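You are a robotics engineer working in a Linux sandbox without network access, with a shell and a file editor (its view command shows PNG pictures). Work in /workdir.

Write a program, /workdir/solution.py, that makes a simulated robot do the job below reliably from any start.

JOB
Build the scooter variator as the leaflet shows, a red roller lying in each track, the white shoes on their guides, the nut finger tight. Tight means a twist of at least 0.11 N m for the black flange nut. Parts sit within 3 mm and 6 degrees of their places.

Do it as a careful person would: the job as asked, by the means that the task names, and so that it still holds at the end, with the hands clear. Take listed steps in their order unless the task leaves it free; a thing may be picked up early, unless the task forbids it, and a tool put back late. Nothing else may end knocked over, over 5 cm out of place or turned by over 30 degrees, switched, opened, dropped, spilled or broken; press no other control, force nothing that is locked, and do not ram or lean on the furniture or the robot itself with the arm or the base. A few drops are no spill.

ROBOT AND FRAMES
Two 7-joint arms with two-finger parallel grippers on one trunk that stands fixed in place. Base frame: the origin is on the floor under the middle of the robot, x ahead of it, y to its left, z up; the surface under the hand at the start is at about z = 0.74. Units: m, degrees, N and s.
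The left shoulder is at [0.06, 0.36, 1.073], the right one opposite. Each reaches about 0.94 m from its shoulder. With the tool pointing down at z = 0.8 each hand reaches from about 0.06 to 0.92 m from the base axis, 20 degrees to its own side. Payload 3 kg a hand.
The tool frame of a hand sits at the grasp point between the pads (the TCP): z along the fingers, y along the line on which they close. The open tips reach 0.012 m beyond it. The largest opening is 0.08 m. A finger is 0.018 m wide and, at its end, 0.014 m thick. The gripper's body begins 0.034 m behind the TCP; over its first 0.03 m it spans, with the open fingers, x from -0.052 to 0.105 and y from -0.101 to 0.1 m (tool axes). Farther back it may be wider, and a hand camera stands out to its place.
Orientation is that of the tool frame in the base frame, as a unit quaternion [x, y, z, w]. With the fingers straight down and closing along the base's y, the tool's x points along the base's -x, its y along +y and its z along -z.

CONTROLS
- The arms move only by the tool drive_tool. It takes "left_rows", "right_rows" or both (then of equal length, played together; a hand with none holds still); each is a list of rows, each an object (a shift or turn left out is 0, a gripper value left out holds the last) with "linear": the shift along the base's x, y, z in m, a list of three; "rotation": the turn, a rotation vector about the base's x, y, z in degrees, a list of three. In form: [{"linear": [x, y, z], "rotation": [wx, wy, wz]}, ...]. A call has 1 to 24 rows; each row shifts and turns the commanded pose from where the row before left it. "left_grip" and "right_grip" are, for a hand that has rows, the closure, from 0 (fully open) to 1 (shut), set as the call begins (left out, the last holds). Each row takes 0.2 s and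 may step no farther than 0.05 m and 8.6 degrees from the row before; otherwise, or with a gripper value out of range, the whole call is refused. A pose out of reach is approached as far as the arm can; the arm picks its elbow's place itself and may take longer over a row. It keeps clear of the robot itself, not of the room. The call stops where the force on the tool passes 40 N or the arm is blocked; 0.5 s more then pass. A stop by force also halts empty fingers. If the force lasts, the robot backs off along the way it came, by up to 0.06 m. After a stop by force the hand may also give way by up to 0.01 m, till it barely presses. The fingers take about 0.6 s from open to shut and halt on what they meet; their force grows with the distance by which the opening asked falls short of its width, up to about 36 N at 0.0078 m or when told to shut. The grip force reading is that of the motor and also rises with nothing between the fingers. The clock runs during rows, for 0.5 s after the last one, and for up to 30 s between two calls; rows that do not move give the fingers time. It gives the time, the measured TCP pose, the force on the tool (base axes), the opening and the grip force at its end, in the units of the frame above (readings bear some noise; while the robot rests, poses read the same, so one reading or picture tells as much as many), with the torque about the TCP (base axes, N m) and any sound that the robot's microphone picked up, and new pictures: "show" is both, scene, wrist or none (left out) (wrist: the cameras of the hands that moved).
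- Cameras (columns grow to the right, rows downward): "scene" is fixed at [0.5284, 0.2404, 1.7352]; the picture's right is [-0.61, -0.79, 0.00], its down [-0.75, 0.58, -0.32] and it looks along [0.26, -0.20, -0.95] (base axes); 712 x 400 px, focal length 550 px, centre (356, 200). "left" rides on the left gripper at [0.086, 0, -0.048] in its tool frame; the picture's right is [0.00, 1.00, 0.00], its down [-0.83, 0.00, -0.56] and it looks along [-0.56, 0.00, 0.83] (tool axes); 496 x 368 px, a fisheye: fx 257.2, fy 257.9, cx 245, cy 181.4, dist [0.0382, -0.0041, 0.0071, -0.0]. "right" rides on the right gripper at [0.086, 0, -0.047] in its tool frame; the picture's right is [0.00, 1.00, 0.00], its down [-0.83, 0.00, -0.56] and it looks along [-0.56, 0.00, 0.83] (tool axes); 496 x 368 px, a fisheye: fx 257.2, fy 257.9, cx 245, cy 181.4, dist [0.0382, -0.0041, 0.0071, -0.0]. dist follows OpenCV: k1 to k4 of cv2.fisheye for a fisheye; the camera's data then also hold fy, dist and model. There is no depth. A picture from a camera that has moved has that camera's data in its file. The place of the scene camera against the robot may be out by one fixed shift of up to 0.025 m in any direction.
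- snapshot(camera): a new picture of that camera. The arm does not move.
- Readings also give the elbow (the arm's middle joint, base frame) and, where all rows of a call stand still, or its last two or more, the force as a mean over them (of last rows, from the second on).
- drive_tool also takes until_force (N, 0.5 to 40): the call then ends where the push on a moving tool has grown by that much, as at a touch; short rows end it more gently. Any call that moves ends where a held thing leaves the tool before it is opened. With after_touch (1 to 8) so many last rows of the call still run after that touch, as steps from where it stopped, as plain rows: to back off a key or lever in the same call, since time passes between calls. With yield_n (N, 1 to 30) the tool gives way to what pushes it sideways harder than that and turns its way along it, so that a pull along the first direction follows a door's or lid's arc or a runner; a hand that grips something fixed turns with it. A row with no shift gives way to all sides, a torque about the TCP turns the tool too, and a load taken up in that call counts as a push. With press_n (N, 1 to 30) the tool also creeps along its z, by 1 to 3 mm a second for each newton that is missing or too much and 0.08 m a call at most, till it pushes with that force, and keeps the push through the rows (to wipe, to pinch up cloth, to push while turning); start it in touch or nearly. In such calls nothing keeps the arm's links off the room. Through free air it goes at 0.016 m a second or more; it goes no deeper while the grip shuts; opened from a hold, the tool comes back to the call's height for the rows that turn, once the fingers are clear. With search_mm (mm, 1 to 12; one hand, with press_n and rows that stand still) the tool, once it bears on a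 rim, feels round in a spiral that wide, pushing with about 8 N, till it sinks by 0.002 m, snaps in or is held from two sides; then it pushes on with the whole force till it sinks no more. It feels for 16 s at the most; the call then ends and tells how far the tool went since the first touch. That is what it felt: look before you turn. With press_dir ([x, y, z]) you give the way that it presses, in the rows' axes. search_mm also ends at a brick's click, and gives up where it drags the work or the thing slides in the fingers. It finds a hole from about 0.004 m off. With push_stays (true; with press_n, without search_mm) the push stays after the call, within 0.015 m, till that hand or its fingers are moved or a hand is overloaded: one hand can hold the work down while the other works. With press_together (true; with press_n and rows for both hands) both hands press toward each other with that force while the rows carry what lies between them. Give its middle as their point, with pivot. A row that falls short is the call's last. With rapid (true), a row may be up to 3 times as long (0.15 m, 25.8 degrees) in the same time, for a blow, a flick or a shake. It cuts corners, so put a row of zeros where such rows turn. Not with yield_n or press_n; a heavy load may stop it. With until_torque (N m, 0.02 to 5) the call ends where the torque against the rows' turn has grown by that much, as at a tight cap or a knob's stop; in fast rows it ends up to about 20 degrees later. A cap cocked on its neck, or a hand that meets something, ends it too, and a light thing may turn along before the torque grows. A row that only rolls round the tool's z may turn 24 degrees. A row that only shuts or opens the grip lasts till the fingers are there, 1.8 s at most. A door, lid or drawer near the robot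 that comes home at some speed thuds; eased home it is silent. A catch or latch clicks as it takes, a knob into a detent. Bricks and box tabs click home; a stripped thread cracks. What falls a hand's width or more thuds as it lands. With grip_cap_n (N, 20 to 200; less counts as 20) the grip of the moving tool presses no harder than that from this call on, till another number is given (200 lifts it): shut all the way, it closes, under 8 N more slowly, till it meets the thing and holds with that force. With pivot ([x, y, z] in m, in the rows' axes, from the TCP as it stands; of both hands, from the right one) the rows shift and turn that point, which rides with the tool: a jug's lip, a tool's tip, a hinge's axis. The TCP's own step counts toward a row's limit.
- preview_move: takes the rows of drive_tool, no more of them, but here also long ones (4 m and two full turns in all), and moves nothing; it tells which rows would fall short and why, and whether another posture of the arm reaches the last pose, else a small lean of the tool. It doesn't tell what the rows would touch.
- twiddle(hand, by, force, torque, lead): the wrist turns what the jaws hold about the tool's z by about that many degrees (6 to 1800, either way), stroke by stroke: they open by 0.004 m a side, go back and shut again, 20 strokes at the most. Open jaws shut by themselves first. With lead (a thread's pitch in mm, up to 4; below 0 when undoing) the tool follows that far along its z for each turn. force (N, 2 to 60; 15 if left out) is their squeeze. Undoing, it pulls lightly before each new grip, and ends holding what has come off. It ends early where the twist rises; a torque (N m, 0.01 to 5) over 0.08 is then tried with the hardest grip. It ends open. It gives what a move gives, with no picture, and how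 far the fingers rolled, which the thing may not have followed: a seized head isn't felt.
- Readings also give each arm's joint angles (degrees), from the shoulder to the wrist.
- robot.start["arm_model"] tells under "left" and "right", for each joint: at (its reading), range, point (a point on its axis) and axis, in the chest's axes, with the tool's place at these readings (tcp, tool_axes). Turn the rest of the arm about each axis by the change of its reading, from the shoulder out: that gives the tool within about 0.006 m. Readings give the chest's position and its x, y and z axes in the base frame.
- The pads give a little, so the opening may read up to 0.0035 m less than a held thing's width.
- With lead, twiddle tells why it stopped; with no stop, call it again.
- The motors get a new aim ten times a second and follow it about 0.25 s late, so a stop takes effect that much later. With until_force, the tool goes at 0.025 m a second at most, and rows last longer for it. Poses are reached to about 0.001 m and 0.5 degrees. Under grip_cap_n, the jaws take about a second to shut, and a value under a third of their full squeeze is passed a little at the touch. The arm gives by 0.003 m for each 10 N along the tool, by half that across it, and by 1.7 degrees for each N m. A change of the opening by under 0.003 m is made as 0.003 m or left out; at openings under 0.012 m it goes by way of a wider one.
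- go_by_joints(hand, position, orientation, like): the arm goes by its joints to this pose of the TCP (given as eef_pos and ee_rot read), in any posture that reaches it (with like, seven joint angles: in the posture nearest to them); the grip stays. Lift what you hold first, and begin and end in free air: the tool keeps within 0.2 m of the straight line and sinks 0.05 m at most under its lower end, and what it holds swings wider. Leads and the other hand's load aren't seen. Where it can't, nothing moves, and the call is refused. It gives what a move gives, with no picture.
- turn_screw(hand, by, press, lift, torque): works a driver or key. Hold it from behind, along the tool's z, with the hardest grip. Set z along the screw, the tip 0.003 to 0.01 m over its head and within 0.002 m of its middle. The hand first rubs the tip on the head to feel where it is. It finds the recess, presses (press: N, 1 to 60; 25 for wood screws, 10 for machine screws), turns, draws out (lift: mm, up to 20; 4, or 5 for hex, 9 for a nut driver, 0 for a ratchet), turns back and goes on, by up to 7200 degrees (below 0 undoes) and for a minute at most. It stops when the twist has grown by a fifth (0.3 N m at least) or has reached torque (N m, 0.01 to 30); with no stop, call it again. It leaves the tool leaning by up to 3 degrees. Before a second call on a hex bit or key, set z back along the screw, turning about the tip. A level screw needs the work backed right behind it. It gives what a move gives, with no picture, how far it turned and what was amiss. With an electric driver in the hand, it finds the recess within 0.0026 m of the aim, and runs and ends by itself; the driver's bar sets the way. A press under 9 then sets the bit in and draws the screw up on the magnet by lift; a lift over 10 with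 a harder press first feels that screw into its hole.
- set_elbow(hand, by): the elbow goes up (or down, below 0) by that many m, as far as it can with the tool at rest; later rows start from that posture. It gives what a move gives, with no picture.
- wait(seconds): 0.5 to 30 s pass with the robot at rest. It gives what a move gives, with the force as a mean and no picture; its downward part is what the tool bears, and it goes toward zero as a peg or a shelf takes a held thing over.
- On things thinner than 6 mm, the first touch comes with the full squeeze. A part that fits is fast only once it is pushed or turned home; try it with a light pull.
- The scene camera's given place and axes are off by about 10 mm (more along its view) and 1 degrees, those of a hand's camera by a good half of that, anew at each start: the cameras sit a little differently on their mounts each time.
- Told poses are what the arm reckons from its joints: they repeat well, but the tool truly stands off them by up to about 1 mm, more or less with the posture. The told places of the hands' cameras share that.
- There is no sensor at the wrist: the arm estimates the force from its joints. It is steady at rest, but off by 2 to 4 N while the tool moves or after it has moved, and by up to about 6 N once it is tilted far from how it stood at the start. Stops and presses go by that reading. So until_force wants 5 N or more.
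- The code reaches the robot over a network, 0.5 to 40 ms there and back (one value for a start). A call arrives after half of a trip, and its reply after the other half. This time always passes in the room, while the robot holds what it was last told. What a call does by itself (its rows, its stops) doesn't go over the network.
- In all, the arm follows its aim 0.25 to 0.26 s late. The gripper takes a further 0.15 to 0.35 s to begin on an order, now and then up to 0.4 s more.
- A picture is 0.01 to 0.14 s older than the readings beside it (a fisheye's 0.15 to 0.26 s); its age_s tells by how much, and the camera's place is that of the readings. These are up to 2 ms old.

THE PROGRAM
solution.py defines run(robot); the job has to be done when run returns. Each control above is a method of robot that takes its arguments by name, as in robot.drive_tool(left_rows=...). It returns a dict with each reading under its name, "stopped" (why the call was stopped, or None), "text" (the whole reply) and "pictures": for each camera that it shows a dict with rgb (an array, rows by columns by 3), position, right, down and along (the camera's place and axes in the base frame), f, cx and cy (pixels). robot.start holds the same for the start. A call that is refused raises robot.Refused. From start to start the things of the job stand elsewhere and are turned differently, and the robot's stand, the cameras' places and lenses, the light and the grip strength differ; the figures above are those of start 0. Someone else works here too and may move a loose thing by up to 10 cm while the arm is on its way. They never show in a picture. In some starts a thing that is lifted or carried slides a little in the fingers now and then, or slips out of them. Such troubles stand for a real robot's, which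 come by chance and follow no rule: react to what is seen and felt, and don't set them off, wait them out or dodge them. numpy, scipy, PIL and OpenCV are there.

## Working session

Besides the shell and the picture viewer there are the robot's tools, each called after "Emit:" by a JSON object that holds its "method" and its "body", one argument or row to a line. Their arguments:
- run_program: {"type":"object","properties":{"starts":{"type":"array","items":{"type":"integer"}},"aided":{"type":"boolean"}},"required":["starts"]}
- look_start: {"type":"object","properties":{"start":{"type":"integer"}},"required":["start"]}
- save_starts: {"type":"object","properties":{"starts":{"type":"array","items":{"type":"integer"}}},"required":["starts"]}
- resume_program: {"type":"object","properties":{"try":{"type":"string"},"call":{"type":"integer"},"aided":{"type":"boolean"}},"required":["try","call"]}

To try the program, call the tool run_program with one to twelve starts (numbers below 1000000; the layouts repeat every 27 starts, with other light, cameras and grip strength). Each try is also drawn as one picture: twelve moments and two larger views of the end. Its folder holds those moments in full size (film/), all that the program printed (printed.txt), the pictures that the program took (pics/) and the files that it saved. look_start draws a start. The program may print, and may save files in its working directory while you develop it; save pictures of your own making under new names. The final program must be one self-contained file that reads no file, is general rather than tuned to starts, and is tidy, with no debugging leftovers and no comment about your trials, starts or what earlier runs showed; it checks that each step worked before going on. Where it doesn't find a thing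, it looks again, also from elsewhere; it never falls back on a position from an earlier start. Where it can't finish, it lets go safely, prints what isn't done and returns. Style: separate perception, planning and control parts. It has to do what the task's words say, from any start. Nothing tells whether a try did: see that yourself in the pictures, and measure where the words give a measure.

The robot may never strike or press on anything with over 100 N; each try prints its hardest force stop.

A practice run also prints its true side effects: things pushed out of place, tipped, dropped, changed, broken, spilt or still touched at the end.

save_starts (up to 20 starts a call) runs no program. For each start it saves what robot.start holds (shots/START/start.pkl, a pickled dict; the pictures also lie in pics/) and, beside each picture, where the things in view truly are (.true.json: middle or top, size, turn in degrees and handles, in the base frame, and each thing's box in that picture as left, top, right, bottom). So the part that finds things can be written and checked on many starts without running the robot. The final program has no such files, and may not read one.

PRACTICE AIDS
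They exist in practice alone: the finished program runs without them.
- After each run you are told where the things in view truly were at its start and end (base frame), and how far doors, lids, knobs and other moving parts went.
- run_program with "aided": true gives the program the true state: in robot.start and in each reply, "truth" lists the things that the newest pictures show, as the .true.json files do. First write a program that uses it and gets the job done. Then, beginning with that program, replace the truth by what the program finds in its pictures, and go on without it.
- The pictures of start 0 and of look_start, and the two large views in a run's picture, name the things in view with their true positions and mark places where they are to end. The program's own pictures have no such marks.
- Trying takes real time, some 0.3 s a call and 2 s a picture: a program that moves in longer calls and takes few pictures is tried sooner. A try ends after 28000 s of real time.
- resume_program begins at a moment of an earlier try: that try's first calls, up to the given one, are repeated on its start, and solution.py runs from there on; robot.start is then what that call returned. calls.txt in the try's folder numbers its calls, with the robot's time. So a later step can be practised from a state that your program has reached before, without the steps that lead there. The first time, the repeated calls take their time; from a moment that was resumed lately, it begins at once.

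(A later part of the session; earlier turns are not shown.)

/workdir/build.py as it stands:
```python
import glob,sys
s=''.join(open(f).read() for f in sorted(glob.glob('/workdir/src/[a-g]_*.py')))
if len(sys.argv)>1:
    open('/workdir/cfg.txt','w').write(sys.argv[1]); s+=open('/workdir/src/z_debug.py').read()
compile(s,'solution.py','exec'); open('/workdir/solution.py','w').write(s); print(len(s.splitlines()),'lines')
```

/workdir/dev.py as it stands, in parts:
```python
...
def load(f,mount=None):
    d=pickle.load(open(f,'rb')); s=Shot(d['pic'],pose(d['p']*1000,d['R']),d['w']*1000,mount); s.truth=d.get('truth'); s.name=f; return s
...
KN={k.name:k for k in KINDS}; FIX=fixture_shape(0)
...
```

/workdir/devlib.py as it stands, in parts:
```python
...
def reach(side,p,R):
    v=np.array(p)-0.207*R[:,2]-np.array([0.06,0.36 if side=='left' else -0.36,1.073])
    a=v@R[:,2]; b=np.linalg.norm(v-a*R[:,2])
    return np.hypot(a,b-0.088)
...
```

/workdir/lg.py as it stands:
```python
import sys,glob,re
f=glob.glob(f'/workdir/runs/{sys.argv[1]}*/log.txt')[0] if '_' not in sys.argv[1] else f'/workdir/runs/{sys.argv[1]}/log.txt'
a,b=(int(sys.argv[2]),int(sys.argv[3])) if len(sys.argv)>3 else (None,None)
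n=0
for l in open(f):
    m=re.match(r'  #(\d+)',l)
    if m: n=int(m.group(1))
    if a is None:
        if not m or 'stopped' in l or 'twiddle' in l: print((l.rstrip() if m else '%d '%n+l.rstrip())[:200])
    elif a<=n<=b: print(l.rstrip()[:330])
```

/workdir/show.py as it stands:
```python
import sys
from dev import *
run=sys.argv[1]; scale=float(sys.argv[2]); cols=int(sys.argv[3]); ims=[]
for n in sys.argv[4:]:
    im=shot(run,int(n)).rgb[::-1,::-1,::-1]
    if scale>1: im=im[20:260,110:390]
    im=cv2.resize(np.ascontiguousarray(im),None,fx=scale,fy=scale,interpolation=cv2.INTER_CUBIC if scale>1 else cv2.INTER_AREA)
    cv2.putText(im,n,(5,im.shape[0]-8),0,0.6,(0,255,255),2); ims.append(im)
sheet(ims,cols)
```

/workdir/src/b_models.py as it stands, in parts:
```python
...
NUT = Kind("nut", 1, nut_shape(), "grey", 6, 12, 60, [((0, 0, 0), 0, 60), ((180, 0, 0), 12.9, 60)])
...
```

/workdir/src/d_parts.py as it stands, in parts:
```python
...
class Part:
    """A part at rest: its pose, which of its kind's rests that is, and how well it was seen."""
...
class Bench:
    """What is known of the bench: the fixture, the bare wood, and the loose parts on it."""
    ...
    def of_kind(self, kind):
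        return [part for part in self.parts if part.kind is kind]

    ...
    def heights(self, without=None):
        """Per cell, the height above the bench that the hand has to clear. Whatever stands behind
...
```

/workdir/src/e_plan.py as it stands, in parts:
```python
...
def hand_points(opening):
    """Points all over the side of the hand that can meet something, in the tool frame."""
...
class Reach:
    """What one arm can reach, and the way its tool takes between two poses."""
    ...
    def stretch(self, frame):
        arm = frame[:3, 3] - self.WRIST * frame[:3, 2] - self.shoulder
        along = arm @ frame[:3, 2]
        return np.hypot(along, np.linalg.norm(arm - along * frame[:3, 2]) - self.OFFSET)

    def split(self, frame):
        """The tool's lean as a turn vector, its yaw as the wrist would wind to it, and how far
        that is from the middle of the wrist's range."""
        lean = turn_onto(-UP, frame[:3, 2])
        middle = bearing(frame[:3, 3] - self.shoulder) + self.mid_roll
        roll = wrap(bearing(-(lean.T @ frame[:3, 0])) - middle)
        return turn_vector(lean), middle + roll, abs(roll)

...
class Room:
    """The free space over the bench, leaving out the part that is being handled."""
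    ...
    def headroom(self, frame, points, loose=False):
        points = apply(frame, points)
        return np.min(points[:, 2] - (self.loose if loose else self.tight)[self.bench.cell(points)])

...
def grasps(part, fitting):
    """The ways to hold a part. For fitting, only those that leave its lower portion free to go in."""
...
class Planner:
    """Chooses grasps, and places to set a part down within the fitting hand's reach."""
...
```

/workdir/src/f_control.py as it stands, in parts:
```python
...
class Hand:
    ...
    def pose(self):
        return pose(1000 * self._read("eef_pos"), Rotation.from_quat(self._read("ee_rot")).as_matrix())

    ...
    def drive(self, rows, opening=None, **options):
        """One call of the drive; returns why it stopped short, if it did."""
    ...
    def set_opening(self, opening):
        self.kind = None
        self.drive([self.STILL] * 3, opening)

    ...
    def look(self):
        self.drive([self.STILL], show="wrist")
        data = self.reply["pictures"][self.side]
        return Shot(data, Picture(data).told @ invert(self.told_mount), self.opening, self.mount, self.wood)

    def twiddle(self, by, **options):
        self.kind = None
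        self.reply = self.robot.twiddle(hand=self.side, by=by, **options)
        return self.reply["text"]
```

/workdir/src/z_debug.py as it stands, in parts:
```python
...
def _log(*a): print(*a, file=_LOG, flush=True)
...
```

```bash
cd /workdir; python lg.py 012 150 330 | cut -c1-220
```

```text
  #152 l 9 left_grip=0.68 | 842.8 274.5 870.9 F -0.4 -0.8 -0.8 w26.0
  #153 l 1 show=wrist | 842.9 274.2 870.9 F -0.4 -0.6 -0.7 w26.0
  #154 l 3 | 849.5 274.3 808.0 F -0.7 -0.8 -0.6 w26.0
  #155 l 1 show=wrist | 849.5 274.4 808.3 F -0.7 -0.7 -0.4 w26.0
 seen (0, '854.3 279.2 757.0', np.float64(0.76))
  #156 l 2 | 850.6 274.2 790.4 F -0.9 0.4 -1.3 w26.0
  #157 l 6 til_force=8 | 852.9 275.2 766.2 F -0.4 -0.5 -0.4 w26.0
  #158 l 4 left_grip=1.0 | 852.9 274.9 766.7 F -0.4 -2.2 0.4 w13.2
  #159 l 2 | 852.4 275.1 791.3 F 0.1 0.4 -1.3 w13.2
  #160 l 21 | 803.1 47.8 832.0 F -0.8 -1.0 -1.3 w13.2
  #161 l 5 til_force=8 | 804.0 48.1 814.7 F -0.5 -0.5 -0.1 w13.2
  #162 l 1 show=wrist | 804.0 48.0 814.9 F -0.3 -0.7 -0.1 w13.2
 in hand 0.9 0.1 0.0 / 0.0 -0.0 0.1 0.80
 fixture -0.1 -0.0 0.2 / 0.0 -0.0 0.0 0.80
 aim 803.3 49.4 800.1 from here -0.7 1.4 -14.8 / -0.4 0.1 0.1
  #163 l 2 | 803.5 50.3 810.6 F 0.3 -0.3 -1.1 w13.2
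  #164 l 2 | 802.9 49.3 811.7 F 0.6 0.0 -1.6 w13.2
  #165 l 4 til_force=7 | 803.4 49.0 800.8 F 0.0 0.1 1.0 w13.2
  #166 l 1 show=wrist | 803.4 49.0 800.8 F 0.8 -0.2 1.6 w13.2
 in hand 0.3 0.0 0.0 / 0.0 -0.0 -0.0 0.76
  #167 l 3 left_grip=0.76 | 802.9 48.8 800.9 F -0.9 0.2 1.7 w19.2
  #168 l 3 | 803.3 48.6 845.4 F -0.5 -0.4 -1.2 w19.2
  #169 l 3 left_grip=0.38 | 803.3 48.6 845.4 F -0.6 -0.3 -1.1 w50.3
  #170 l 1 show=wrist | 803.3 48.7 845.4 F -0.6 -0.4 -1.2 w50.3
=== fit ramp plate 0 call 170 clock 287.1
pick right ramp plate 870.1 -164.9 743.1 yaw 165 tilt 24 cant 0 off 0 stretch 693
  #171 l 24 | 565.8 342.0 981.2 F 0.2 -0.9 -1.1 w50.3
  #172 l 7 | 500.9 421.1 1001.9 F -0.1 -1.3 -0.9 w50.3
  #173 r 24 ight_grip=0.57 | 826.5 -153.5 856.3 F 0.2 1.0 -1.3 w34.2
  #174 r 1 ight_grip=0.57 | 827.1 -152.9 856.2 F -0.2 1.3 -1.1 w34.2
  #175 r 1 show=wrist | 827.0 -152.9 856.0 F -0.2 1.4 -1.2 w34.2
  #176 r 3 | 851.2 -160.6 798.2 F -1.0 1.8 0.9 w34.2
  #177 r 1 show=wrist | 851.2 -160.3 798.4 F -1.0 1.9 0.8 w34.2
 seen (0, '869.2 -165.0 743.1', np.float64(0.84))
  #178 r 2 | 857.6 -161.6 782.0 F 0.1 2.5 -0.8 w34.2
  #179 r 6 til_force=8 | 867.5 -164.7 760.3 F 0.2 3.7 0.3 w34.2
  #180 r 4 ight_grip=1.0 | 867.5 -164.5 760.2 F 0.1 2.4 -2.0 w22.8
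  #181 r 2 | 867.4 -164.3 786.0 F -0.1 1.6 -1.6 w22.8
  #182 r 11 | 654.3 -84.6 782.0 F -1.9 1.8 -2.4 w22.8
  #183 r 1 show=wrist | 654.4 -84.5 782.0 F -1.9 1.9 -2.4 w22.8
 in hand -0.0 0.1 -0.0 / -0.2 -0.1 -0.1 0.86
  #184 r 2 | 654.7 -84.4 768.5 F -0.7 1.2 -2.5 w22.8
  #185 r 6 til_force=6 | 655.4 -84.7 760.0 F -0.6 1.3 -1.8 w22.8 stopped in row 6 (right hand): the force on the tool changed by as much as was asked; the
  #186 r 3 ight_grip=0.57 | 655.4 -84.7 760.0 F -0.4 1.7 -1.8 w34.9
  #187 r 2 | 644.1 -82.0 787.4 F -0.2 2.6 -3.1 w34.9
pick left ramp plate 657.0 -85.1 742.8 yaw 30 tilt 0 cant 0 off 0 stretch 666
  #188 r 24 | 523.4 -363.4 987.8 F -0.3 0.6 -0.7 w34.9
  #189 r 5 | 499.3 -420.8 1003.3 F -0.4 0.9 -0.9 w34.9
  #190 l 17 left_grip=0.57 | 657.1 -84.5 862.4 F 0.2 -0.1 -1.9 w34.2
  #191 l 1 show=wrist | 657.1 -84.0 862.7 F 0.4 0.1 -1.8 w34.2
  #192 l 3 | 656.9 -85.9 799.5 F -0.2 0.9 -0.9 w34.2
  #193 l 1 show=wrist | 657.0 -85.8 799.7 F -0.1 0.9 -1.0 w34.2
 seen (0, '656.5 -86.2 742.7', np.float64(0.74))
  #194 l 2 | 657.2 -86.1 781.0 F -0.6 0.3 0.0 w34.2
  #195 l 6 til_force=8 | 656.8 -86.1 756.7 F -0.2 -1.1 -1.1 w34.2
  #196 l 4 left_grip=1.0 | 656.8 -86.0 756.7 F -0.5 -0.4 -0.2 w23.7
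  #197 l 2 | 656.4 -86.3 781.9 F -0.6 0.7 -3.2 w23.7
  #198 l 9 | 784.9 60.0 863.8 F -0.6 1.2 -3.8 w23.7
  #199 l 5 til_force=8 | 785.0 58.4 847.3 F 0.2 0.9 -1.3 w23.7
  #200 l 1 show=wrist | 785.0 58.4 847.3 F 0.0 1.0 -1.3 w23.7
 in hand -0.7 -0.0 0.0 / 0.0 0.4 -0.1 0.73
 fixture 0.4 0.3 0.1 / -0.0 -0.1 0.0 0.85
 aim 784.6 59.7 811.5 from here -0.4 1.3 -35.8 / 0.2 -0.6 0.2
  #201 l 2 | 784.0 60.1 843.9 F 0.5 -0.4 -1.8 w23.7
  #202 l 2 | 784.8 59.6 843.3 F 0.2 -0.2 -1.5 w23.7
  #203 l 5 til_force=8 | 785.1 59.8 826.1 F -0.5 -1.0 -3.3 w23.7
  #204 l 1 show=wrist | 785.2 59.9 826.3 F -0.3 -1.0 -3.3 w23.7
 in hand 0.0 0.0 0.0 / -0.0 0.0 -0.2 0.76
 fixture 0.4 0.3 0.0 / -0.0 -0.0 0.1 0.82
 aim 784.7 59.7 811.5 from here -0.5 -0.2 -14.8 / 0.1 0.0 -0.4
  #205 l 2 | 784.6 59.1 824.2 F -0.6 -0.6 -2.8 w23.7
  #206 l 2 | 784.5 60.3 825.4 F 0.4 0.7 -2.8 w23.7
  #207 l 5 til_force=7 | 784.9 59.4 810.7 F -1.5 1.9 2.3 w23.7
  #208 l 1 show=wrist | 784.9 59.4 810.7 F -0.6 1.5 2.5 w23.7
 in hand 0.0 -0.1 -0.0 / -0.0 0.2 0.1 0.77
  #209 l 3 left_grip=0.63 | 784.9 59.4 810.7 F 0.2 0.5 0.1 w29.5
  #210 l 3 | 784.6 59.6 854.0 F -0.4 -0.3 -1.5 w29.5
  #211 l 3 left_grip=0.38 | 784.5 59.5 854.3 F -0.8 0.0 -1.7 w49.6
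  #212 l 1 show=wrist | 784.5 59.5 854.4 F -0.8 0.2 -1.7 w49.6
=== fit shoe 0 call 212 clock 356.0
pick left shoe 679.6 -193.0 750.1 yaw 165 tilt 18 cant 0 off 0 stretch 701
  #213 l 24 left_grip=0.62 | 662.6 -157.0 863.7 F 1.9 0.9 0.0 w29.5
  #214 l 4 left_grip=0.62 | 647.0 -184.1 865.7 F 1.2 0.9 -0.9 w29.5
  #215 l 1 show=wrist | 647.0 -184.0 865.7 F 1.1 1.1 -0.7 w29.5
  #216 l 3 | 665.5 -188.4 803.8 F 0.3 0.0 -1.3 w29.5
  #217 l 1 show=wrist | 665.1 -188.9 803.5 F 0.5 0.2 -0.9 w29.5
 seen (0, '678.9 -193.8 750.1', np.float64(0.7))
  #218 l 2 | 670.4 -191.7 788.5 F 0.0 1.1 -1.4 w29.5
  #219 l 6 til_force=8 | 677.4 -193.4 764.8 F 0.1 0.1 -0.5 w29.5
  #220 l 4 left_grip=1.0 | 677.4 -193.4 764.9 F 0.3 0.2 -0.3 w17.2
  #221 l 2 | 677.6 -193.4 789.7 F -0.4 0.3 -0.5 w17.2
  #222 l 12 | 823.4 59.8 856.2 F -0.9 1.5 -1.8 w17.2
  #223 l 5 til_force=8 | 823.3 59.1 838.7 F 1.6 0.6 0.2 w17.2
  #224 l 1 show=wrist | 823.2 58.9 838.5 F 1.2 0.5 0.0 w17.2
 in hand 0.6 -0.0 0.0 / 0.0 0.0 0.0 0.82
 fixture -0.2 -0.1 0.3 / 0.0 -0.0 -0.0 0.75
 aim 822.9 59.9 815.3 from here -0.3 1.0 -23.2 / -0.0 0.0 -0.0
  #225 l 2 | 822.7 60.1 834.9 F 0.4 -0.2 -0.6 w17.2
  #226 l 6 til_force=7 | 822.8 60.2 813.8 F -0.3 1.3 1.5 w17.2
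  #227 l 1 show=wrist | 822.6 60.2 813.6 F -0.3 1.3 1.3 w17.2
 in hand 0.1 -0.0 0.0 / -0.0 0.1 0.1 0.82
  #228 l 3 left_grip=0.71 | 822.7 60.0 813.1 F -0.5 0.8 0.0 w23.2
  #229 l 3 | 822.5 60.2 857.8 F 1.3 0.8 -0.2 w23.2
  #230 l 3 left_grip=0.38 | 822.4 60.1 857.7 F 1.3 0.7 -0.3 w50.3
  #231 l 1 show=wrist | 822.4 60.1 857.7 F 1.3 0.6 -0.3 w50.3
=== fit shoe 120 call 231 clock 386.9
pick right shoe 742.2 -312.8 750.1 yaw 25 tilt 0 cant 0 off 0 stretch 605
  #232 l 24 | 538.8 377.3 992.3 F -0.3 1.7 -1.5 w50.3
  #233 l 4 | 499.8 419.8 1002.1 F 0.5 0.3 -1.6 w50.3
  #234 r 10 ight_grip=0.62 | 742.5 -313.0 867.2 F -0.6 2.8 -2.6 w29.8
  #235 r 1 show=wrist | 742.3 -312.5 867.5 F -1.1 2.4 -1.8 w29.8
  #236 r 3 | 742.8 -312.4 804.4 F -1.9 1.2 -2.2 w29.8
  #237 r 1 show=wrist | 742.7 -312.3 804.5 F -1.8 1.3 -2.2 w29.8
 seen (0, '741.7 -312.6 750.1', np.float64(0.9))
  #238 r 2 | 741.8 -312.4 786.3 F 0.3 1.7 -0.8 w29.8
  #239 r 6 til_force=8 | 741.5 -312.8 762.9 F -0.5 -0.4 -1.7 w29.8
  #240 r 4 ight_grip=1.0 | 741.5 -312.8 762.8 F -0.6 -0.3 -1.8 w17.4
  #241 r 2 | 741.5 -312.5 788.2 F -0.7 0.6 -1.7 w17.4
  #242 r 9 | 608.2 -181.2 784.5 F -3.0 2.2 0.1 w17.4
  #243 r 1 show=wrist | 608.3 -181.4 784.6 F -3.0 2.2 0.2 w17.4
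 in hand -0.7 0.0 -0.0 / -0.0 -0.0 0.0 0.80
  #244 r 2 | 607.6 -181.5 771.3 F -0.3 0.7 -1.9 w17.4
  #245 r 6 til_force=6 | 607.8 -180.5 762.6 F -0.5 1.7 -1.7 w17.4 stopped in row 6 (right hand): the force on the tool changed by as much as was asked; the
  #246 r 3 ight_grip=0.63 | 607.8 -180.5 762.6 F -0.4 1.8 -1.7 w29.4
  #247 r 2 | 607.8 -181.0 792.8 F -1.2 1.0 -3.5 w29.4
pick left shoe 608.6 -180.0 749.8 yaw 205 tilt 0 cant 0 off 0 stretch 690
  #248 r 13 | 499.9 -419.8 1002.7 F 0.1 2.4 -1.7 w29.4
  #249 l 21 left_grip=0.62 | 608.0 -180.3 868.3 F -0.6 0.9 -1.6 w30.2
  #250 l 1 show=wrist | 608.2 -180.2 868.7 F -0.6 0.8 -1.6 w30.2
  #251 l 3 | 609.2 -179.3 804.0 F 0.6 1.9 -0.7 w30.2
  #252 l 1 show=wrist | 609.0 -179.5 804.1 F 0.5 1.9 -0.8 w30.2
 seen (0, '607.2 -180.7 750.1', np.float64(0.86))
  #253 l 2 | 606.9 -180.9 787.1 F 0.1 1.0 -0.9 w30.2
  #254 l 6 til_force=8 | 607.3 -180.9 762.5 F 1.0 0.9 -1.6 w30.2
  #255 l 4 left_grip=1.0 | 607.2 -180.9 762.5 F 1.0 0.9 -1.5 w17.4
  #256 l 2 | 607.7 -180.9 787.6 F 1.2 0.3 -1.0 w17.4
  #257 l 15 | 764.7 94.4 853.3 F -0.2 -1.1 -0.8 w17.4
  #258 l 5 til_force=8 | 764.0 92.9 836.3 F 0.2 -0.1 -1.3 w17.4
  #259 l 1 show=wrist | 764.0 92.9 836.4 F 0.1 -0.1 -1.3 w17.4
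 in hand 0.3 -0.1 0.0 / -0.0 0.1 -0.0 0.89
 fixture 0.0 0.2 -0.1 / 0.0 0.1 -0.0 0.69
 aim 764.7 94.3 813.3 from here 0.7 1.4 -23.1 / 0.2 0.0 -0.1
  #260 l 2 | 764.6 94.5 832.7 F 0.4 0.1 -1.0 w17.4
  #261 l 6 til_force=7 | 765.1 94.7 811.4 F 0.6 -0.4 1.2 w17.4
  #262 l 1 show=wrist | 765.1 94.7 811.4 F 0.9 -0.9 1.6 w17.4
 in hand 0.0 -0.0 -0.0 / -0.0 0.1 0.1 0.75
  #263 l 3 left_grip=0.71 | 765.0 95.0 810.9 F 0.1 0.7 0.3 w23.4
  #264 l 3 | 764.6 94.6 855.6 F -1.0 -0.1 -1.2 w23.4
  #265 l 3 left_grip=0.38 | 764.7 94.6 855.6 F -0.6 0.0 -1.2 w50.4
  #266 l 1 show=wrist | 764.7 94.7 855.6 F -0.8 -0.2 -1.2 w50.4
=== fit shoe 240 call 266 clock 445.1
pick right shoe 664.3 -239.4 750.1 yaw 27 tilt 0 cant 0 off 0 stretch 538
  #267 l 16 | 499.0 420.0 1003.6 F 0.1 0.3 -1.7 w50.4
  #268 r 9 ight_grip=0.62 | 664.0 -239.1 867.0 F -1.5 1.4 -1.8 w29.4
  #269 r 1 show=wrist | 663.9 -239.2 866.9 F -1.6 1.5 -1.9 w29.4
  #270 r 3 | 664.3 -239.3 804.6 F -1.0 0.5 1.4 w29.4
  #271 r 1 show=wrist | 664.3 -239.4 804.7 F -0.9 0.5 1.3 w29.4
 seen (0, '664.5 -239.1 750.1', np.float64(0.89))
  #272 r 2 | 664.8 -239.4 786.7 F -0.1 1.5 -0.8 w29.4
  #273 r 6 til_force=8 | 663.6 -237.9 762.8 F -0.9 -0.1 -2.6 w29.4
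  #274 r 2 | 664.9 -239.5 763.1 F -2.1 -0.3 -2.8 w29.4
  #275 r 4 ight_grip=1.0 | 664.8 -239.5 763.1 F -1.8 -0.5 -2.6 w17.4
  #276 r 2 | 665.0 -239.2 787.5 F -1.7 1.9 -3.0 w17.4
  #277 r 4 | 608.1 -180.9 785.2 F -0.5 0.6 -0.8 w17.4
  #278 r 1 show=wrist | 608.3 -181.0 785.2 F -0.4 0.5 -0.9 w17.4
 in hand -0.4 0.0 -0.0 / -0.0 -0.0 0.1 0.81
  #279 r 2 | 608.6 -181.0 771.1 F -0.8 1.5 -2.5 w17.4
  #280 r 6 til_force=6 | 609.0 -181.1 763.0 F -0.7 1.1 -1.9 w17.4 stopped in row 6 (right hand): the force on the tool changed by as much as was asked; the
  #281 r 3 ight_grip=0.63 | 609.0 -181.2 763.0 F -0.7 1.0 -2.0 w29.4
  #282 r 2 | 608.7 -180.2 792.8 F -1.3 -0.3 -3.7 w29.4
pick left shoe 609.1 -181.0 750.0 yaw 207 tilt 0 cant 0 off 0 stretch 691
  #283 r 13 | 499.8 -421.1 1002.8 F -1.0 2.9 -3.3 w29.4
  #284 l 21 left_grip=0.62 | 609.5 -180.3 867.4 F -0.3 0.6 -1.7 w30.4
  #285 l 1 show=wrist | 609.5 -180.2 867.6 F -0.3 0.5 -1.7 w30.4
  #286 l 3 | 609.0 -181.0 804.8 F -0.1 1.2 -2.6 w30.4
  #287 l 1 show=wrist | 608.9 -181.0 804.9 F -0.2 1.2 -2.5 w30.4
 seen (0, '607.5 -181.7 750.1', np.float64(0.86))
  #288 l 2 | 607.0 -181.7 786.0 F -0.3 -0.2 -1.2 w30.4
  #289 l 6 til_force=8 | 608.3 -181.8 762.9 F -1.3 1.2 -1.4 w30.4
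  #290 l 4 left_grip=1.0 | 608.3 -181.7 762.9 F -1.2 1.3 -1.3 w17.5
  #291 l 2 | 608.4 -181.9 788.3 F -0.4 0.5 -2.3 w17.5
  #292 l 24 | 747.4 0.7 845.1 F -0.6 0.3 -0.7 w17.5
  #293 l 4 | 764.6 22.9 852.7 F -0.1 -0.4 -1.2 w17.5
  #294 l 5 til_force=8 | 764.1 24.3 836.7 F 0.2 0.8 -0.8 w17.5
  #295 l 1 show=wrist | 764.2 24.4 836.8 F 0.3 0.7 -0.9 w17.4
 in hand -0.9 -0.1 -0.0 / 0.0 0.2 -0.1 0.87
 fixture -0.0 0.5 -0.0 / -0.0 0.0 0.0 0.71
 aim 764.1 24.0 813.1 from here -0.1 -0.4 -23.7 / 0.2 -0.1 0.1
  #296 l 2 | 764.1 24.2 832.8 F -0.1 0.3 -1.2 w17.4
  #297 l 6 til_force=7 | 764.0 24.7 811.2 F -0.4 -1.2 -0.1 w17.4
  #298 l 1 show=wrist | 764.0 24.7 811.1 F 0.1 -0.8 -0.4 w17.4
 in hand -0.1 0.0 0.0 / 0.0 0.1 -0.0 0.61
  #299 l 3 left_grip=0.71 | 763.9 24.4 810.6 F -0.7 -0.8 0.2 w23.4
  #300 l 3 | 764.0 24.1 855.9 F 0.1 1.1 -1.3 w23.4
  #301 l 3 left_grip=0.38 | 764.0 24.2 855.8 F 0.0 1.3 -1.5 w50.4
  #302 l 1 show=wrist | 764.0 24.2 855.9 F -0.1 1.3 -1.6 w50.4
=== fit nut 0 call 302 clock 503.0
Traceback (most recent call last):
  File "solution.py", line 1551, in run
    try: job.run()
         ~~~~~~~^^
  File "solution.py", line 1475, in run
    self.fit(seat)
    ~~~~~~~~^^^^^^
  File "solution.py", line 1509, in new
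    r = old(*a, **k)
  File "solution.py", line 1459, in fit
    self.fetch(seat)
    ~~~~~~~~~~^^^^^^
  File "solution.py", line 1395, in fetch
    raise Setback(f"the {seat.kind.name} is out of reach")
<run_path>.Setback: the nut is out of reach

end; real time 125
```

View /workdir/runs/012_start0/film.png

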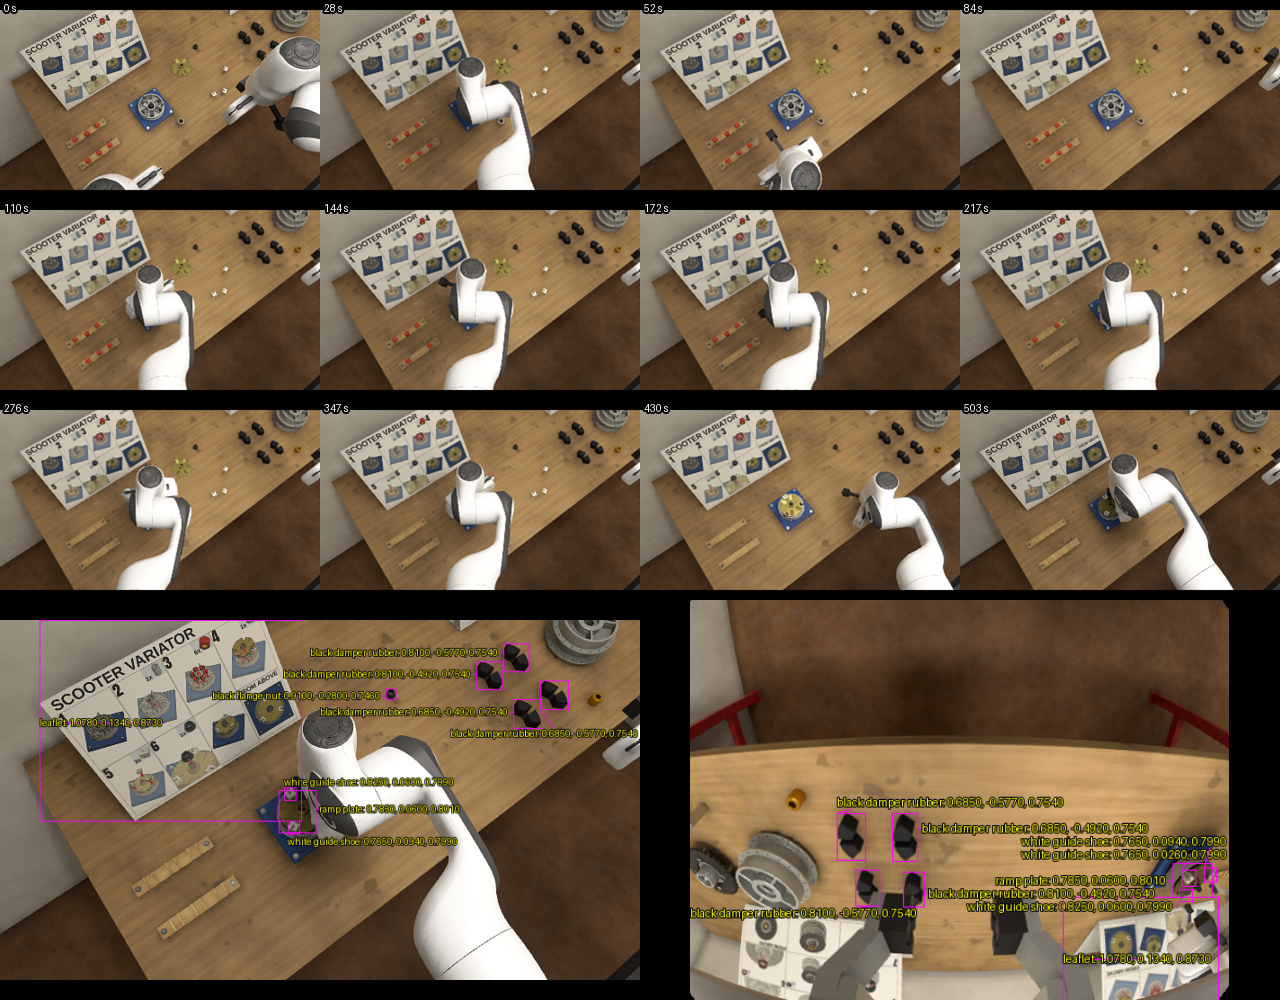

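```bash
cd /workdir; cat >> dev.py <<'E'
def bench_of(f):
    cp=pickle.load(open('/workdir/runs/'+f,'rb')); b=Bench(cp['fixture']); b.seen,b.wood=cp['seen'],cp['wood']
    b.parts=[Part(KN[n],*r) for n,*r in cp['parts']]
    ch=np.array([0,0,1073.]); return b,Planner(b,Reach('left',ch),Reach('right',ch))
def hmap(b,without=None,f='/workdir/tmp/a.png'):
    h=b.heights(without); im=np.zeros(h.shape+(3,),np.uint8); im[b.seen]=(60,60,60); im[b.wood]=(60,110,150)
    im[h>0]=np.c_[np.clip(100+2*h[h>0],0,255),np.clip(h[h>0],0,255),0*h[h>0]]
    cv2.imwrite(f,cv2.resize(im[::-1,::-1],None,fx=3,fy=3,interpolation=cv2.INTER_NEAREST))
E
cat > t13.py <<'E'
from dev import *
b,pl=bench_of('012_start0/cp302.pkl')
print([(p.kind.name,p.rest,p.middle,p.score) for p in b.parts])
p=b.of_kind(NUT)[0]; room=Room(b,p)
for g in grasps(p,False):
    s=pl.helper.stretch(g.pose)
    if s<715: print(g.yaw,g.tilt,s,pl.helper.split(g.pose)[2],room.headroom(g.pose,hand_points(g.opening)))
hmap(b,p)
E
python t13.py; cat t11.py
```

```text
[('nut', 0, array([ 911.87, -279.85,  746.08]), np.float64(0.7999545335769653)), ('sleeve', 1, array([526.4 , 319.83, 752.07]), np.float64(0.915830135345459))]
183.6154600503194 24 707.7090034817843 133.23645098459906 -6.961209583570394
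183.6154600503194 30 696.9000852745447 133.23548718930545 -13.157456408786288
183.6154600503194 36 689.1158994372317 133.2345790427987 -19.554609090199392
183.6154600503194 42 684.5513058347213 133.23373668305038 -26.082579084341432
from dev import *
NAME={'pulley sleeve':SLEEVE,'ramp plate':PLATE,'red roller weight':ROLLER,'white guide shoe':SHOE,'black flange nut':NUT}
L,R=Reach('left',np.array([0,0,1073.])),Reach('right',np.array([0,0,1073.]))
def world(st):
    B=Bench(pose((785,60,740))); B.wood=(B.cells[...,0]>570)&(B.cells[...,0]<(925 if st==4 else 980))&(B.cells[...,1]<470); B.wood|=(B.cells[...,0]>570)&(B.cells[...,0]<1000)&(B.cells[...,1]<-40); B.seen[:]=True
    T={}
    for f in glob.glob(f'shots/{st}/**/*.true.json',recursive=True):
        j=json.load(open(f)); j=j if isinstance(j,list) else j.get('things',j)
        for t in j:
            if t['name'] in NAME: T[tuple(t['centre'])]=t
    for c,t in T.items():
        k=NAME[t['name']]; yaw=t['yaw']+{PLATE:90,NUT:30}.get(k,0)
        B.parts.append(Part(k,pose((c[0]*1e3,c[1]*1e3,748 if k is ROLLER else 740),spin(yaw))@k.rests[0][0]))
    return B
if __name__=='__main__':
  for st in range(14):
    B=world(st); P=Planner(B,L,R); out=[]; t0=time.time()
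    for seat in [Seat(SLEEVE)]+[Seat(ROLLER,y) for y in TRACKS]+[Seat(PLATE)]+[Seat(SHOE,y) for y in GUIDES]+[Seat(NUT)]:
        ps=B.of_kind(seat.kind)
        if not ps: out.append('missing'); continue
        (c,g),p=min(((P.fitting(p,seat),p) for p in ps),key=lambda a:a[0][0])
        if g: out.append('%s:%.1f'%(seat.kind.name[:2],c))
        else:
            f=P.ferrying(p,seat)
            out.append('%s>%s'%(seat.kind.name[:2],'NONE(%d,%d)'%tuple(p.middle[:2]) if not f else '%s%d/%d(%d,%d)'%(f[0].side[0],f[1].tilt,f[0].stretch(f[1].pose),*f[2][:2,3])))
        B.parts.remove(p)
    print(st,'%.0fs'%(time.time()-t0),' '.join(out))
```

View /workdir/tmp/a.png

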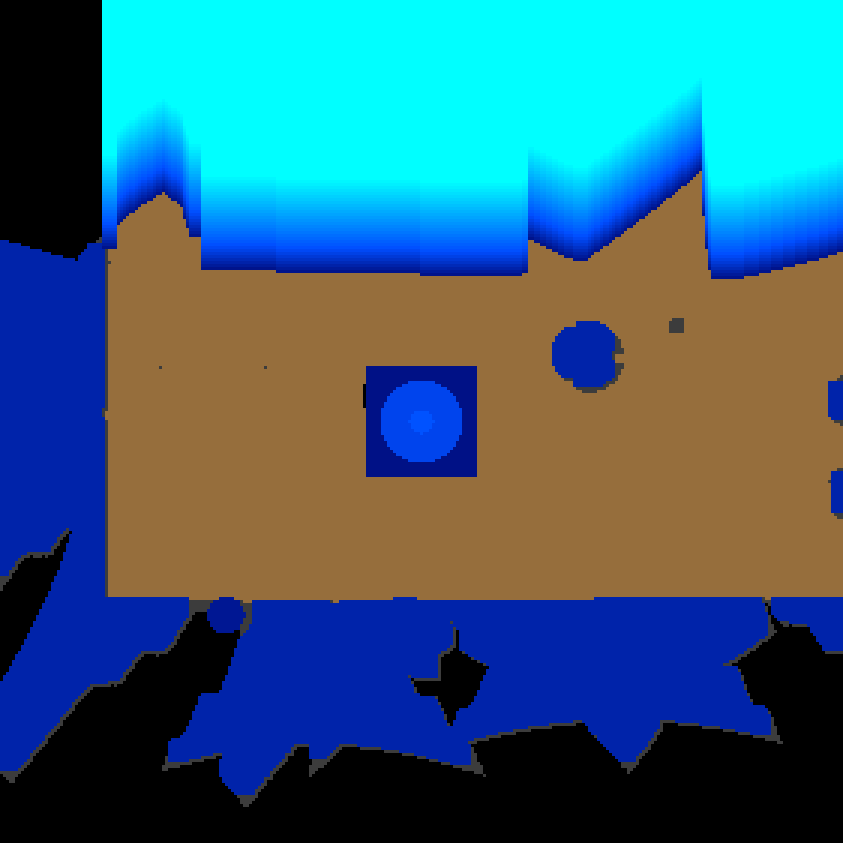

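```bash
cd /workdir; cat > hook1.py <<'E'
def hook(job):
    b=job.bench
    b.wood|=np.linalg.norm(b.cells[...,:2]-(865,-160),axis=-1)<62
    b.parts=[p for p in b.parts if p.kind is NUT]
E
python build.py "{'cp':'runs/012_start0/cp302.pkl','hook':'hook1.py'}"; tail -2 runs/012_start0/calls.txt; grep -n "def screw_on" -A 10 src/g_task.py
```

```text
1553 lines
301 502.3 s drive_tool
302 503.0 s drive_tool
191:    def screw_on(self, frame, entry):
192-        hand = self.fitter
193-        hand.feel(shifted(frame, (entry - 6) * UP), 6, 2)
194-        self.check_grip(hand)
195-        for _ in range(4):
196-            hand.twiddle(1800, force=20, torque=0.25, lead=1.25)
197-            self.look(hand)
198-        hand.move(shifted(hand.pose, 45 * UP))
199-        self.look(hand)
200-
201-    def fit(self, seat):
```

Emit:
{"method": "resume_program", "body": {
  "try": "012_start0",
  "call": 302,
  "aided": true
}}

```text
start 0: the program ran to its end; ended at 763 s after 46 calls; force stops 0; side effects: none; picture: runs/013_start0/film.png
truly, at the start (base frame, m): pulley sleeve middle [0.665, -0.001, 0.761], turned -65.0 degrees; ramp plate middle [0.869, -0.165, 0.747], turned -63.0 degrees; red roller weight middle [0.755, 0.38, 0.757], turned -90.0 degrees; red roller weight middle [0.755, 0.33, 0.757], turned -90.0 degrees; red roller weight middle [0.755, 0.28, 0.757], turned -90.0 degrees; red roller weight middle [0.855, 0.38, 0.757], turned -90.0 degrees; red roller weight middle [0.848, 0.33, 0.757], turned -90.0 degrees; red roller weight middle [0.855, 0.28, 0.757], turned -90.0 degrees; white guide shoe middle [0.679, -0.193, 0.749], turned -14.0 degrees; white guide shoe middle [0.664, -0.239, 0.749], turned 26.0 degrees; white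 guide shoe middle [0.741, -0.312, 0.749], turned 25.0 degrees; black flange nut middle [0.91, -0.28, 0.746], turned -77.0 degrees
truly, at the end (base frame, m): ramp plate middle [0.785, 0.06, 0.801], turned -91.0 degrees; red roller weight middle [0.762, 0.047, 0.778], turned 31.0 degrees; white guide shoe middle [0.825, 0.06, 0.799], turned -1.0 degrees; white guide shoe middle [0.765, 0.026, 0.799], turned -120.0 degrees; white guide shoe middle [0.765, 0.095, 0.799], turned 120.0 degrees; black flange nut middle [0.785, 0.06, 0.815], turned 4.0 degrees; black damper rubber middle [0.685, -0.492, 0.754], turned -90.0 degrees; black damper rubber middle [0.685, -0.577, 0.754], turned -90.0 degrees; black damper rubber middle [0.81, -0.492, 0.754], turned -90.0 degrees; black damper rubber middle [0.81, -0.577, 0.754], turned -90.0 degrees
```

```bash
cd /workdir; sed -i 's/\[:330\]/[:900]/' lg.py; python lg.py 013 302 400; ls runs/013_start0 | tr '\n' ' '; tail -16 runs/013_start0/calls.txt
```

```text
  #305 l 17 | 499.0 419.8 1001.9 F 0.1 1.3 -1.2 w50.1
  #306 r 24 ight_grip=0.64 | 818.2 -297.8 866.4 F -0.9 2.1 -0.9 w29.4
  #307 r 4 ight_grip=0.64 | 857.8 -282.6 848.1 F 0.6 0.8 0.6 w29.4
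  #308 r 1 show=wrist | 857.7 -282.9 848.2 F 0.6 0.8 0.6 w29.4
  #309 r 3 | 888.1 -280.7 795.0 F -1.1 1.6 -0.2 w29.4
  #310 r 1 show=wrist | 888.2 -280.4 795.3 F -1.0 1.7 0.0 w29.4
 seen (0, '910.3 -279.7 746.1', np.float64(0.84))
  #311 r 3 | 896.5 -283.9 778.9 F 0.9 3.0 -1.3 w29.4
  #312 r 6 til_force=8 | 908.0 -279.9 758.9 F -0.2 1.4 -0.8 w29.4
  #313 r 4 ight_grip=1.0 | 908.0 -279.9 758.8 F -0.2 1.4 -0.8 w16.2
  #314 r 2 | 908.2 -279.6 784.0 F 0.0 2.2 -1.5 w16.2
  #315 r 10 | 654.4 -132.7 780.4 F 0.2 1.5 -2.2 w16.2
  #316 r 1 show=wrist | 654.3 -132.5 780.3 F -0.1 1.4 -2.1 w16.2
 in hand 1.3 0.0 0.0 / 0.0 -0.1 -0.0 0.74
  #317 r 2 | 653.2 -133.4 766.5 F -1.3 0.9 -2.0 w16.2
  #318 r 6 til_force=6 | 653.1 -133.0 760.2 F -1.5 0.9 0.6 w16.2 stopped in row 5 (right hand): the force on the tool changed by as much as was asked; the
  #319 r 3 ight_grip=0.65 | 653.1 -133.0 760.2 F -1.3 0.7 0.4 w28.3
  #320 r 2 | 638.0 -133.6 785.6 F -1.2 1.2 -1.6 w28.3
pick left nut 656.5 -132.8 748.1 yaw 243 tilt 0 cant 0 off 0 stretch 694
  #321 r 24 | 536.1 -346.6 978.7 F 1.8 1.3 -1.7 w28.3
  #322 r 8 | 500.4 -420.5 1002.1 F 0.2 1.1 -2.9 w28.3
  #323 l 18 left_grip=0.64 | 657.5 -132.7 862.1 F -0.7 0.6 -1.4 w29.1
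  #324 l 1 show=wrist | 657.5 -132.9 862.5 F -0.5 0.5 -1.1 w29.1
  #325 l 3 | 657.0 -132.8 799.6 F 0.4 0.2 -1.1 w29.1
  #326 l 1 show=wrist | 657.0 -132.7 799.6 F 0.5 0.2 -1.0 w29.1
 seen (0, '655.6 -133.2 746.1', np.float64(0.8))
  #327 l 2 | 654.7 -133.1 779.1 F 0.4 0.2 -0.1 w29.1
  #328 l 6 til_force=8 | 656.0 -133.5 756.1 F -0.8 -0.6 -1.2 w29.1
  #329 l 4 left_grip=1.0 | 656.0 -133.5 756.1 F -0.8 -0.7 -1.2 w16.4
  #330 l 2 | 656.0 -132.6 781.2 F -0.4 0.2 -0.6 w16.4
  #331 l 17 | 785.0 59.2 863.6 F 0.3 0.2 -1.3 w16.4
  #332 l 5 til_force=8 | 784.6 58.7 845.6 F -0.9 0.4 -0.9 w16.4
  #333 l 1 show=wrist | 784.6 58.7 845.8 F -0.9 0.4 -0.9 w16.4
 in hand 0.2 -0.1 0.0 / -0.0 0.1 0.0 0.86
 fixture 0.1 0.5 -0.1 / -0.0 0.0 0.1 0.72
 aim 785.1 59.8 824.9 from here 0.5 1.1 -20.9 / 0.0 0.1 0.0
  #334 l 2 | 785.5 60.0 842.3 F -1.0 0.8 -0.6 w16.4
  #335 l 2 | 784.5 59.8 841.5 F -0.4 1.1 -0.2 w16.4
  #336 l 6 til_force=6 | 784.8 59.7 832.5 F -1.0 1.2 -0.4 w16.4
  #337 l 1 show=wrist | 784.8 59.7 832.5 F -1.2 1.0 -0.5 w16.4
 in hand 0.5 -0.0 0.0 / 0.0 0.2 0.0 0.83
  #338 l twiddle by=1800 force=20 torque=0.25 lead=1.25 | 784.2 60.4 829.0 F -0.3 0.2 0.5 w26.6
  #339 l 1 show=wrist | 784.1 60.4 828.9 F -0.3 0.2 0.2 w26.6
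  #340 l twiddle by=1800 force=20 torque=0.25 lead=1.25 | 784.1 60.2 825.2 F -0.6 -0.6 -2.3 w26.7
  #341 l 1 show=wrist | 784.1 60.2 825.2 F -0.6 -0.6 -2.5 w26.7
  #342 l twiddle by=1800 force=20 torque=0.25 lead=1.25 | 785.2 60.0 824.2 F -0.4 -0.3 -1.6 w27.6 the twist at the wrist rose to the torque asked for
  #343 l 1 show=wrist | 785.2 60.0 824.2 F -0.6 -0.3 -1.7 w27.6
  #344 l twiddle by=1800 force=20 torque=0.25 lead=1.25 | 783.9 60.1 823.9 F -1.4 0.7 -1.2 w26.7 the twist at the wrist rose to the torque asked for
  #345 l 1 show=wrist | 783.9 60.1 823.9 F -1.3 0.7 -1.0 w26.7
  #346 l 3 | 783.9 60.4 869.0 F -0.1 -0.1 -1.3 w26.7
  #347 l 1 show=wrist | 783.9 60.4 869.0 F -0.2 -0.2 -1.4 w26.7
  #348 l 17 | 499.6 419.6 1001.8 F -0.3 -0.7 -0.8 w26.7
end; real time 129
calls.txt cp304.pkl film film.png log.txt pics printed.txt s308.pkl s310.pkl s316.pkl s324.pkl s326.pkl s333.pkl s337.pkl s339.pkl s341.pkl s343.pkl s345.pkl s347.pkl solution.py 333 559.1 s drive_tool
334 560.1 s drive_tool
335 561.0 s drive_tool
336 562.8 s drive_tool
337 563.5 s drive_tool
338 625.4 s twiddle
339 626.1 s drive_tool
340 686.5 s twiddle
341 687.3 s drive_tool
342 719.8 s twiddle
343 720.5 s drive_tool
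344 756.4 s twiddle
345 757.1 s drive_tool
346 758.2 s drive_tool
347 759.0 s drive_tool
348 762.9 s drive_tool
```

```bash
cd /workdir; python show.py 013_start0 2 3 333 337 339 341 345 347
```

```text
(no output)
```

View /workdir/tmp/a.png

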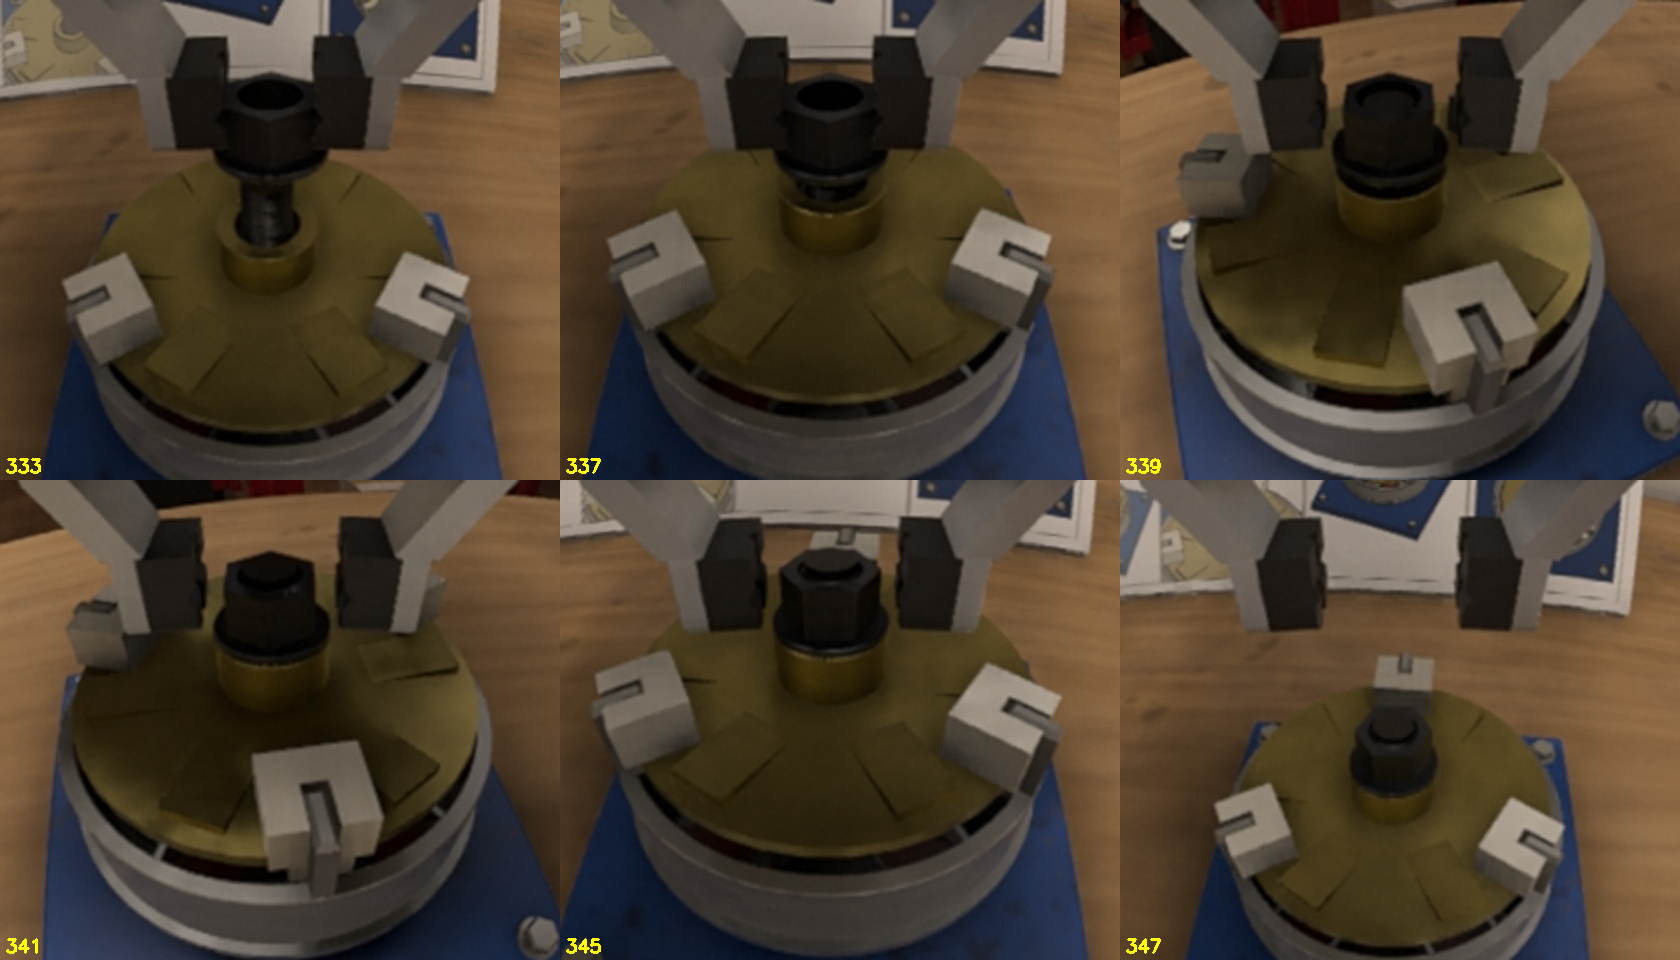

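```bash
cd /workdir; cat > hook2.py <<'E'
def hook(job):
    def run():
        h=job.fitter; R=job.robot
        def full(): _log('TEXT', h.reply['text'].replace('\n',' | ')[:1500], list(h.reply.keys()))
        def mom(tag): _log(tag,'yaw %.1f'%h.reach.split(h.pose)[1],'z %.1f'%h.pose[2,3],'M',np.round(h.reply['left_moment'],3).tolist(),'w %.1f'%h.opening,h.reply['left_gripper_force'])
        def step(a,**k):
            h.drive([{'rotation':[0,0,a],'linear':[0,0,a/360*0.00125]},h.STILL,h.STILL],**k); mom('step')
        h.drive([h.STILL]*3); mom('rest'); full()
        h.twiddle(1800,force=20,torque=0.2,lead=1.25); full(); mom('after')
        s=job.look(h)
        h.drive([h.STILL]*3); mom('rest')
        h.drive([h.STILL]*5,0); mom('shut')
        for k in range(14): step(1.5)
        for k in range(6): step(6)
        job.look(h)
        for k in range(40):
            step(-3)
            if abs(h.reply['left_moment'][2])>0.4: break
        job.look(h); full()
        h.set_opening(28); mom('open'); job.look(h)
    job.run=run
E
python build.py "{'cp':'runs/012_start0/cp302.pkl','hook':'hook2.py'}"
```

```text
1553 lines
```

Emit:
{"method": "resume_program", "body": {
  "try": "013_start0",
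  "call": 341,
  "aided": true
}}

```text
start 0: the program ran to its end; ended at 777 s after 54 calls; force stops 0; side effects: none; picture: runs/014_start0/film.png
truly, at the start (base frame, m): pulley sleeve middle [0.665, -0.001, 0.761], turned -65.0 degrees; ramp plate middle [0.869, -0.165, 0.747], turned -63.0 degrees; red roller weight middle [0.755, 0.38, 0.757], turned -90.0 degrees; red roller weight middle [0.755, 0.33, 0.757], turned -90.0 degrees; red roller weight middle [0.755, 0.28, 0.757], turned -90.0 degrees; red roller weight middle [0.855, 0.38, 0.757], turned -90.0 degrees; red roller weight middle [0.848, 0.33, 0.757], turned -90.0 degrees; red roller weight middle [0.855, 0.28, 0.757], turned -90.0 degrees; white guide shoe middle [0.679, -0.193, 0.749], turned -14.0 degrees; white guide shoe middle [0.664, -0.239, 0.749], turned 26.0 degrees; white guide shoe middle [0.741, -0.312, 0.749], turned 25.0 degrees; black flange nut middle [0.91, -0.28, 0.746], turned -77.0 degrees
truly, at the end (base frame, m): ramp plate middle [0.785, 0.06, 0.801], turned -90.0 degrees; white guide shoe middle [0.825, 0.06, 0.799], turned -1.0 degrees; white guide shoe middle [0.765, 0.026, 0.799], turned -121.0 degrees; white guide shoe middle [0.765, 0.095, 0.799], turned 120.0 degrees; black flange nut middle [0.785, 0.06, 0.815], turned -1.0 degrees; leaflet middle [1.078, 0.134, 0.873], turned -91.0 degrees; black damper rubber middle [0.685, -0.492, 0.754], turned -90.0 degrees; black damper rubber middle [0.685, -0.577, 0.754], turned -90.0 degrees; black damper rubber middle [0.81, -0.492, 0.754], turned -90.0 degrees; black damper rubber middle [0.81, -0.577, 0.754], turned -90.0 degrees
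```

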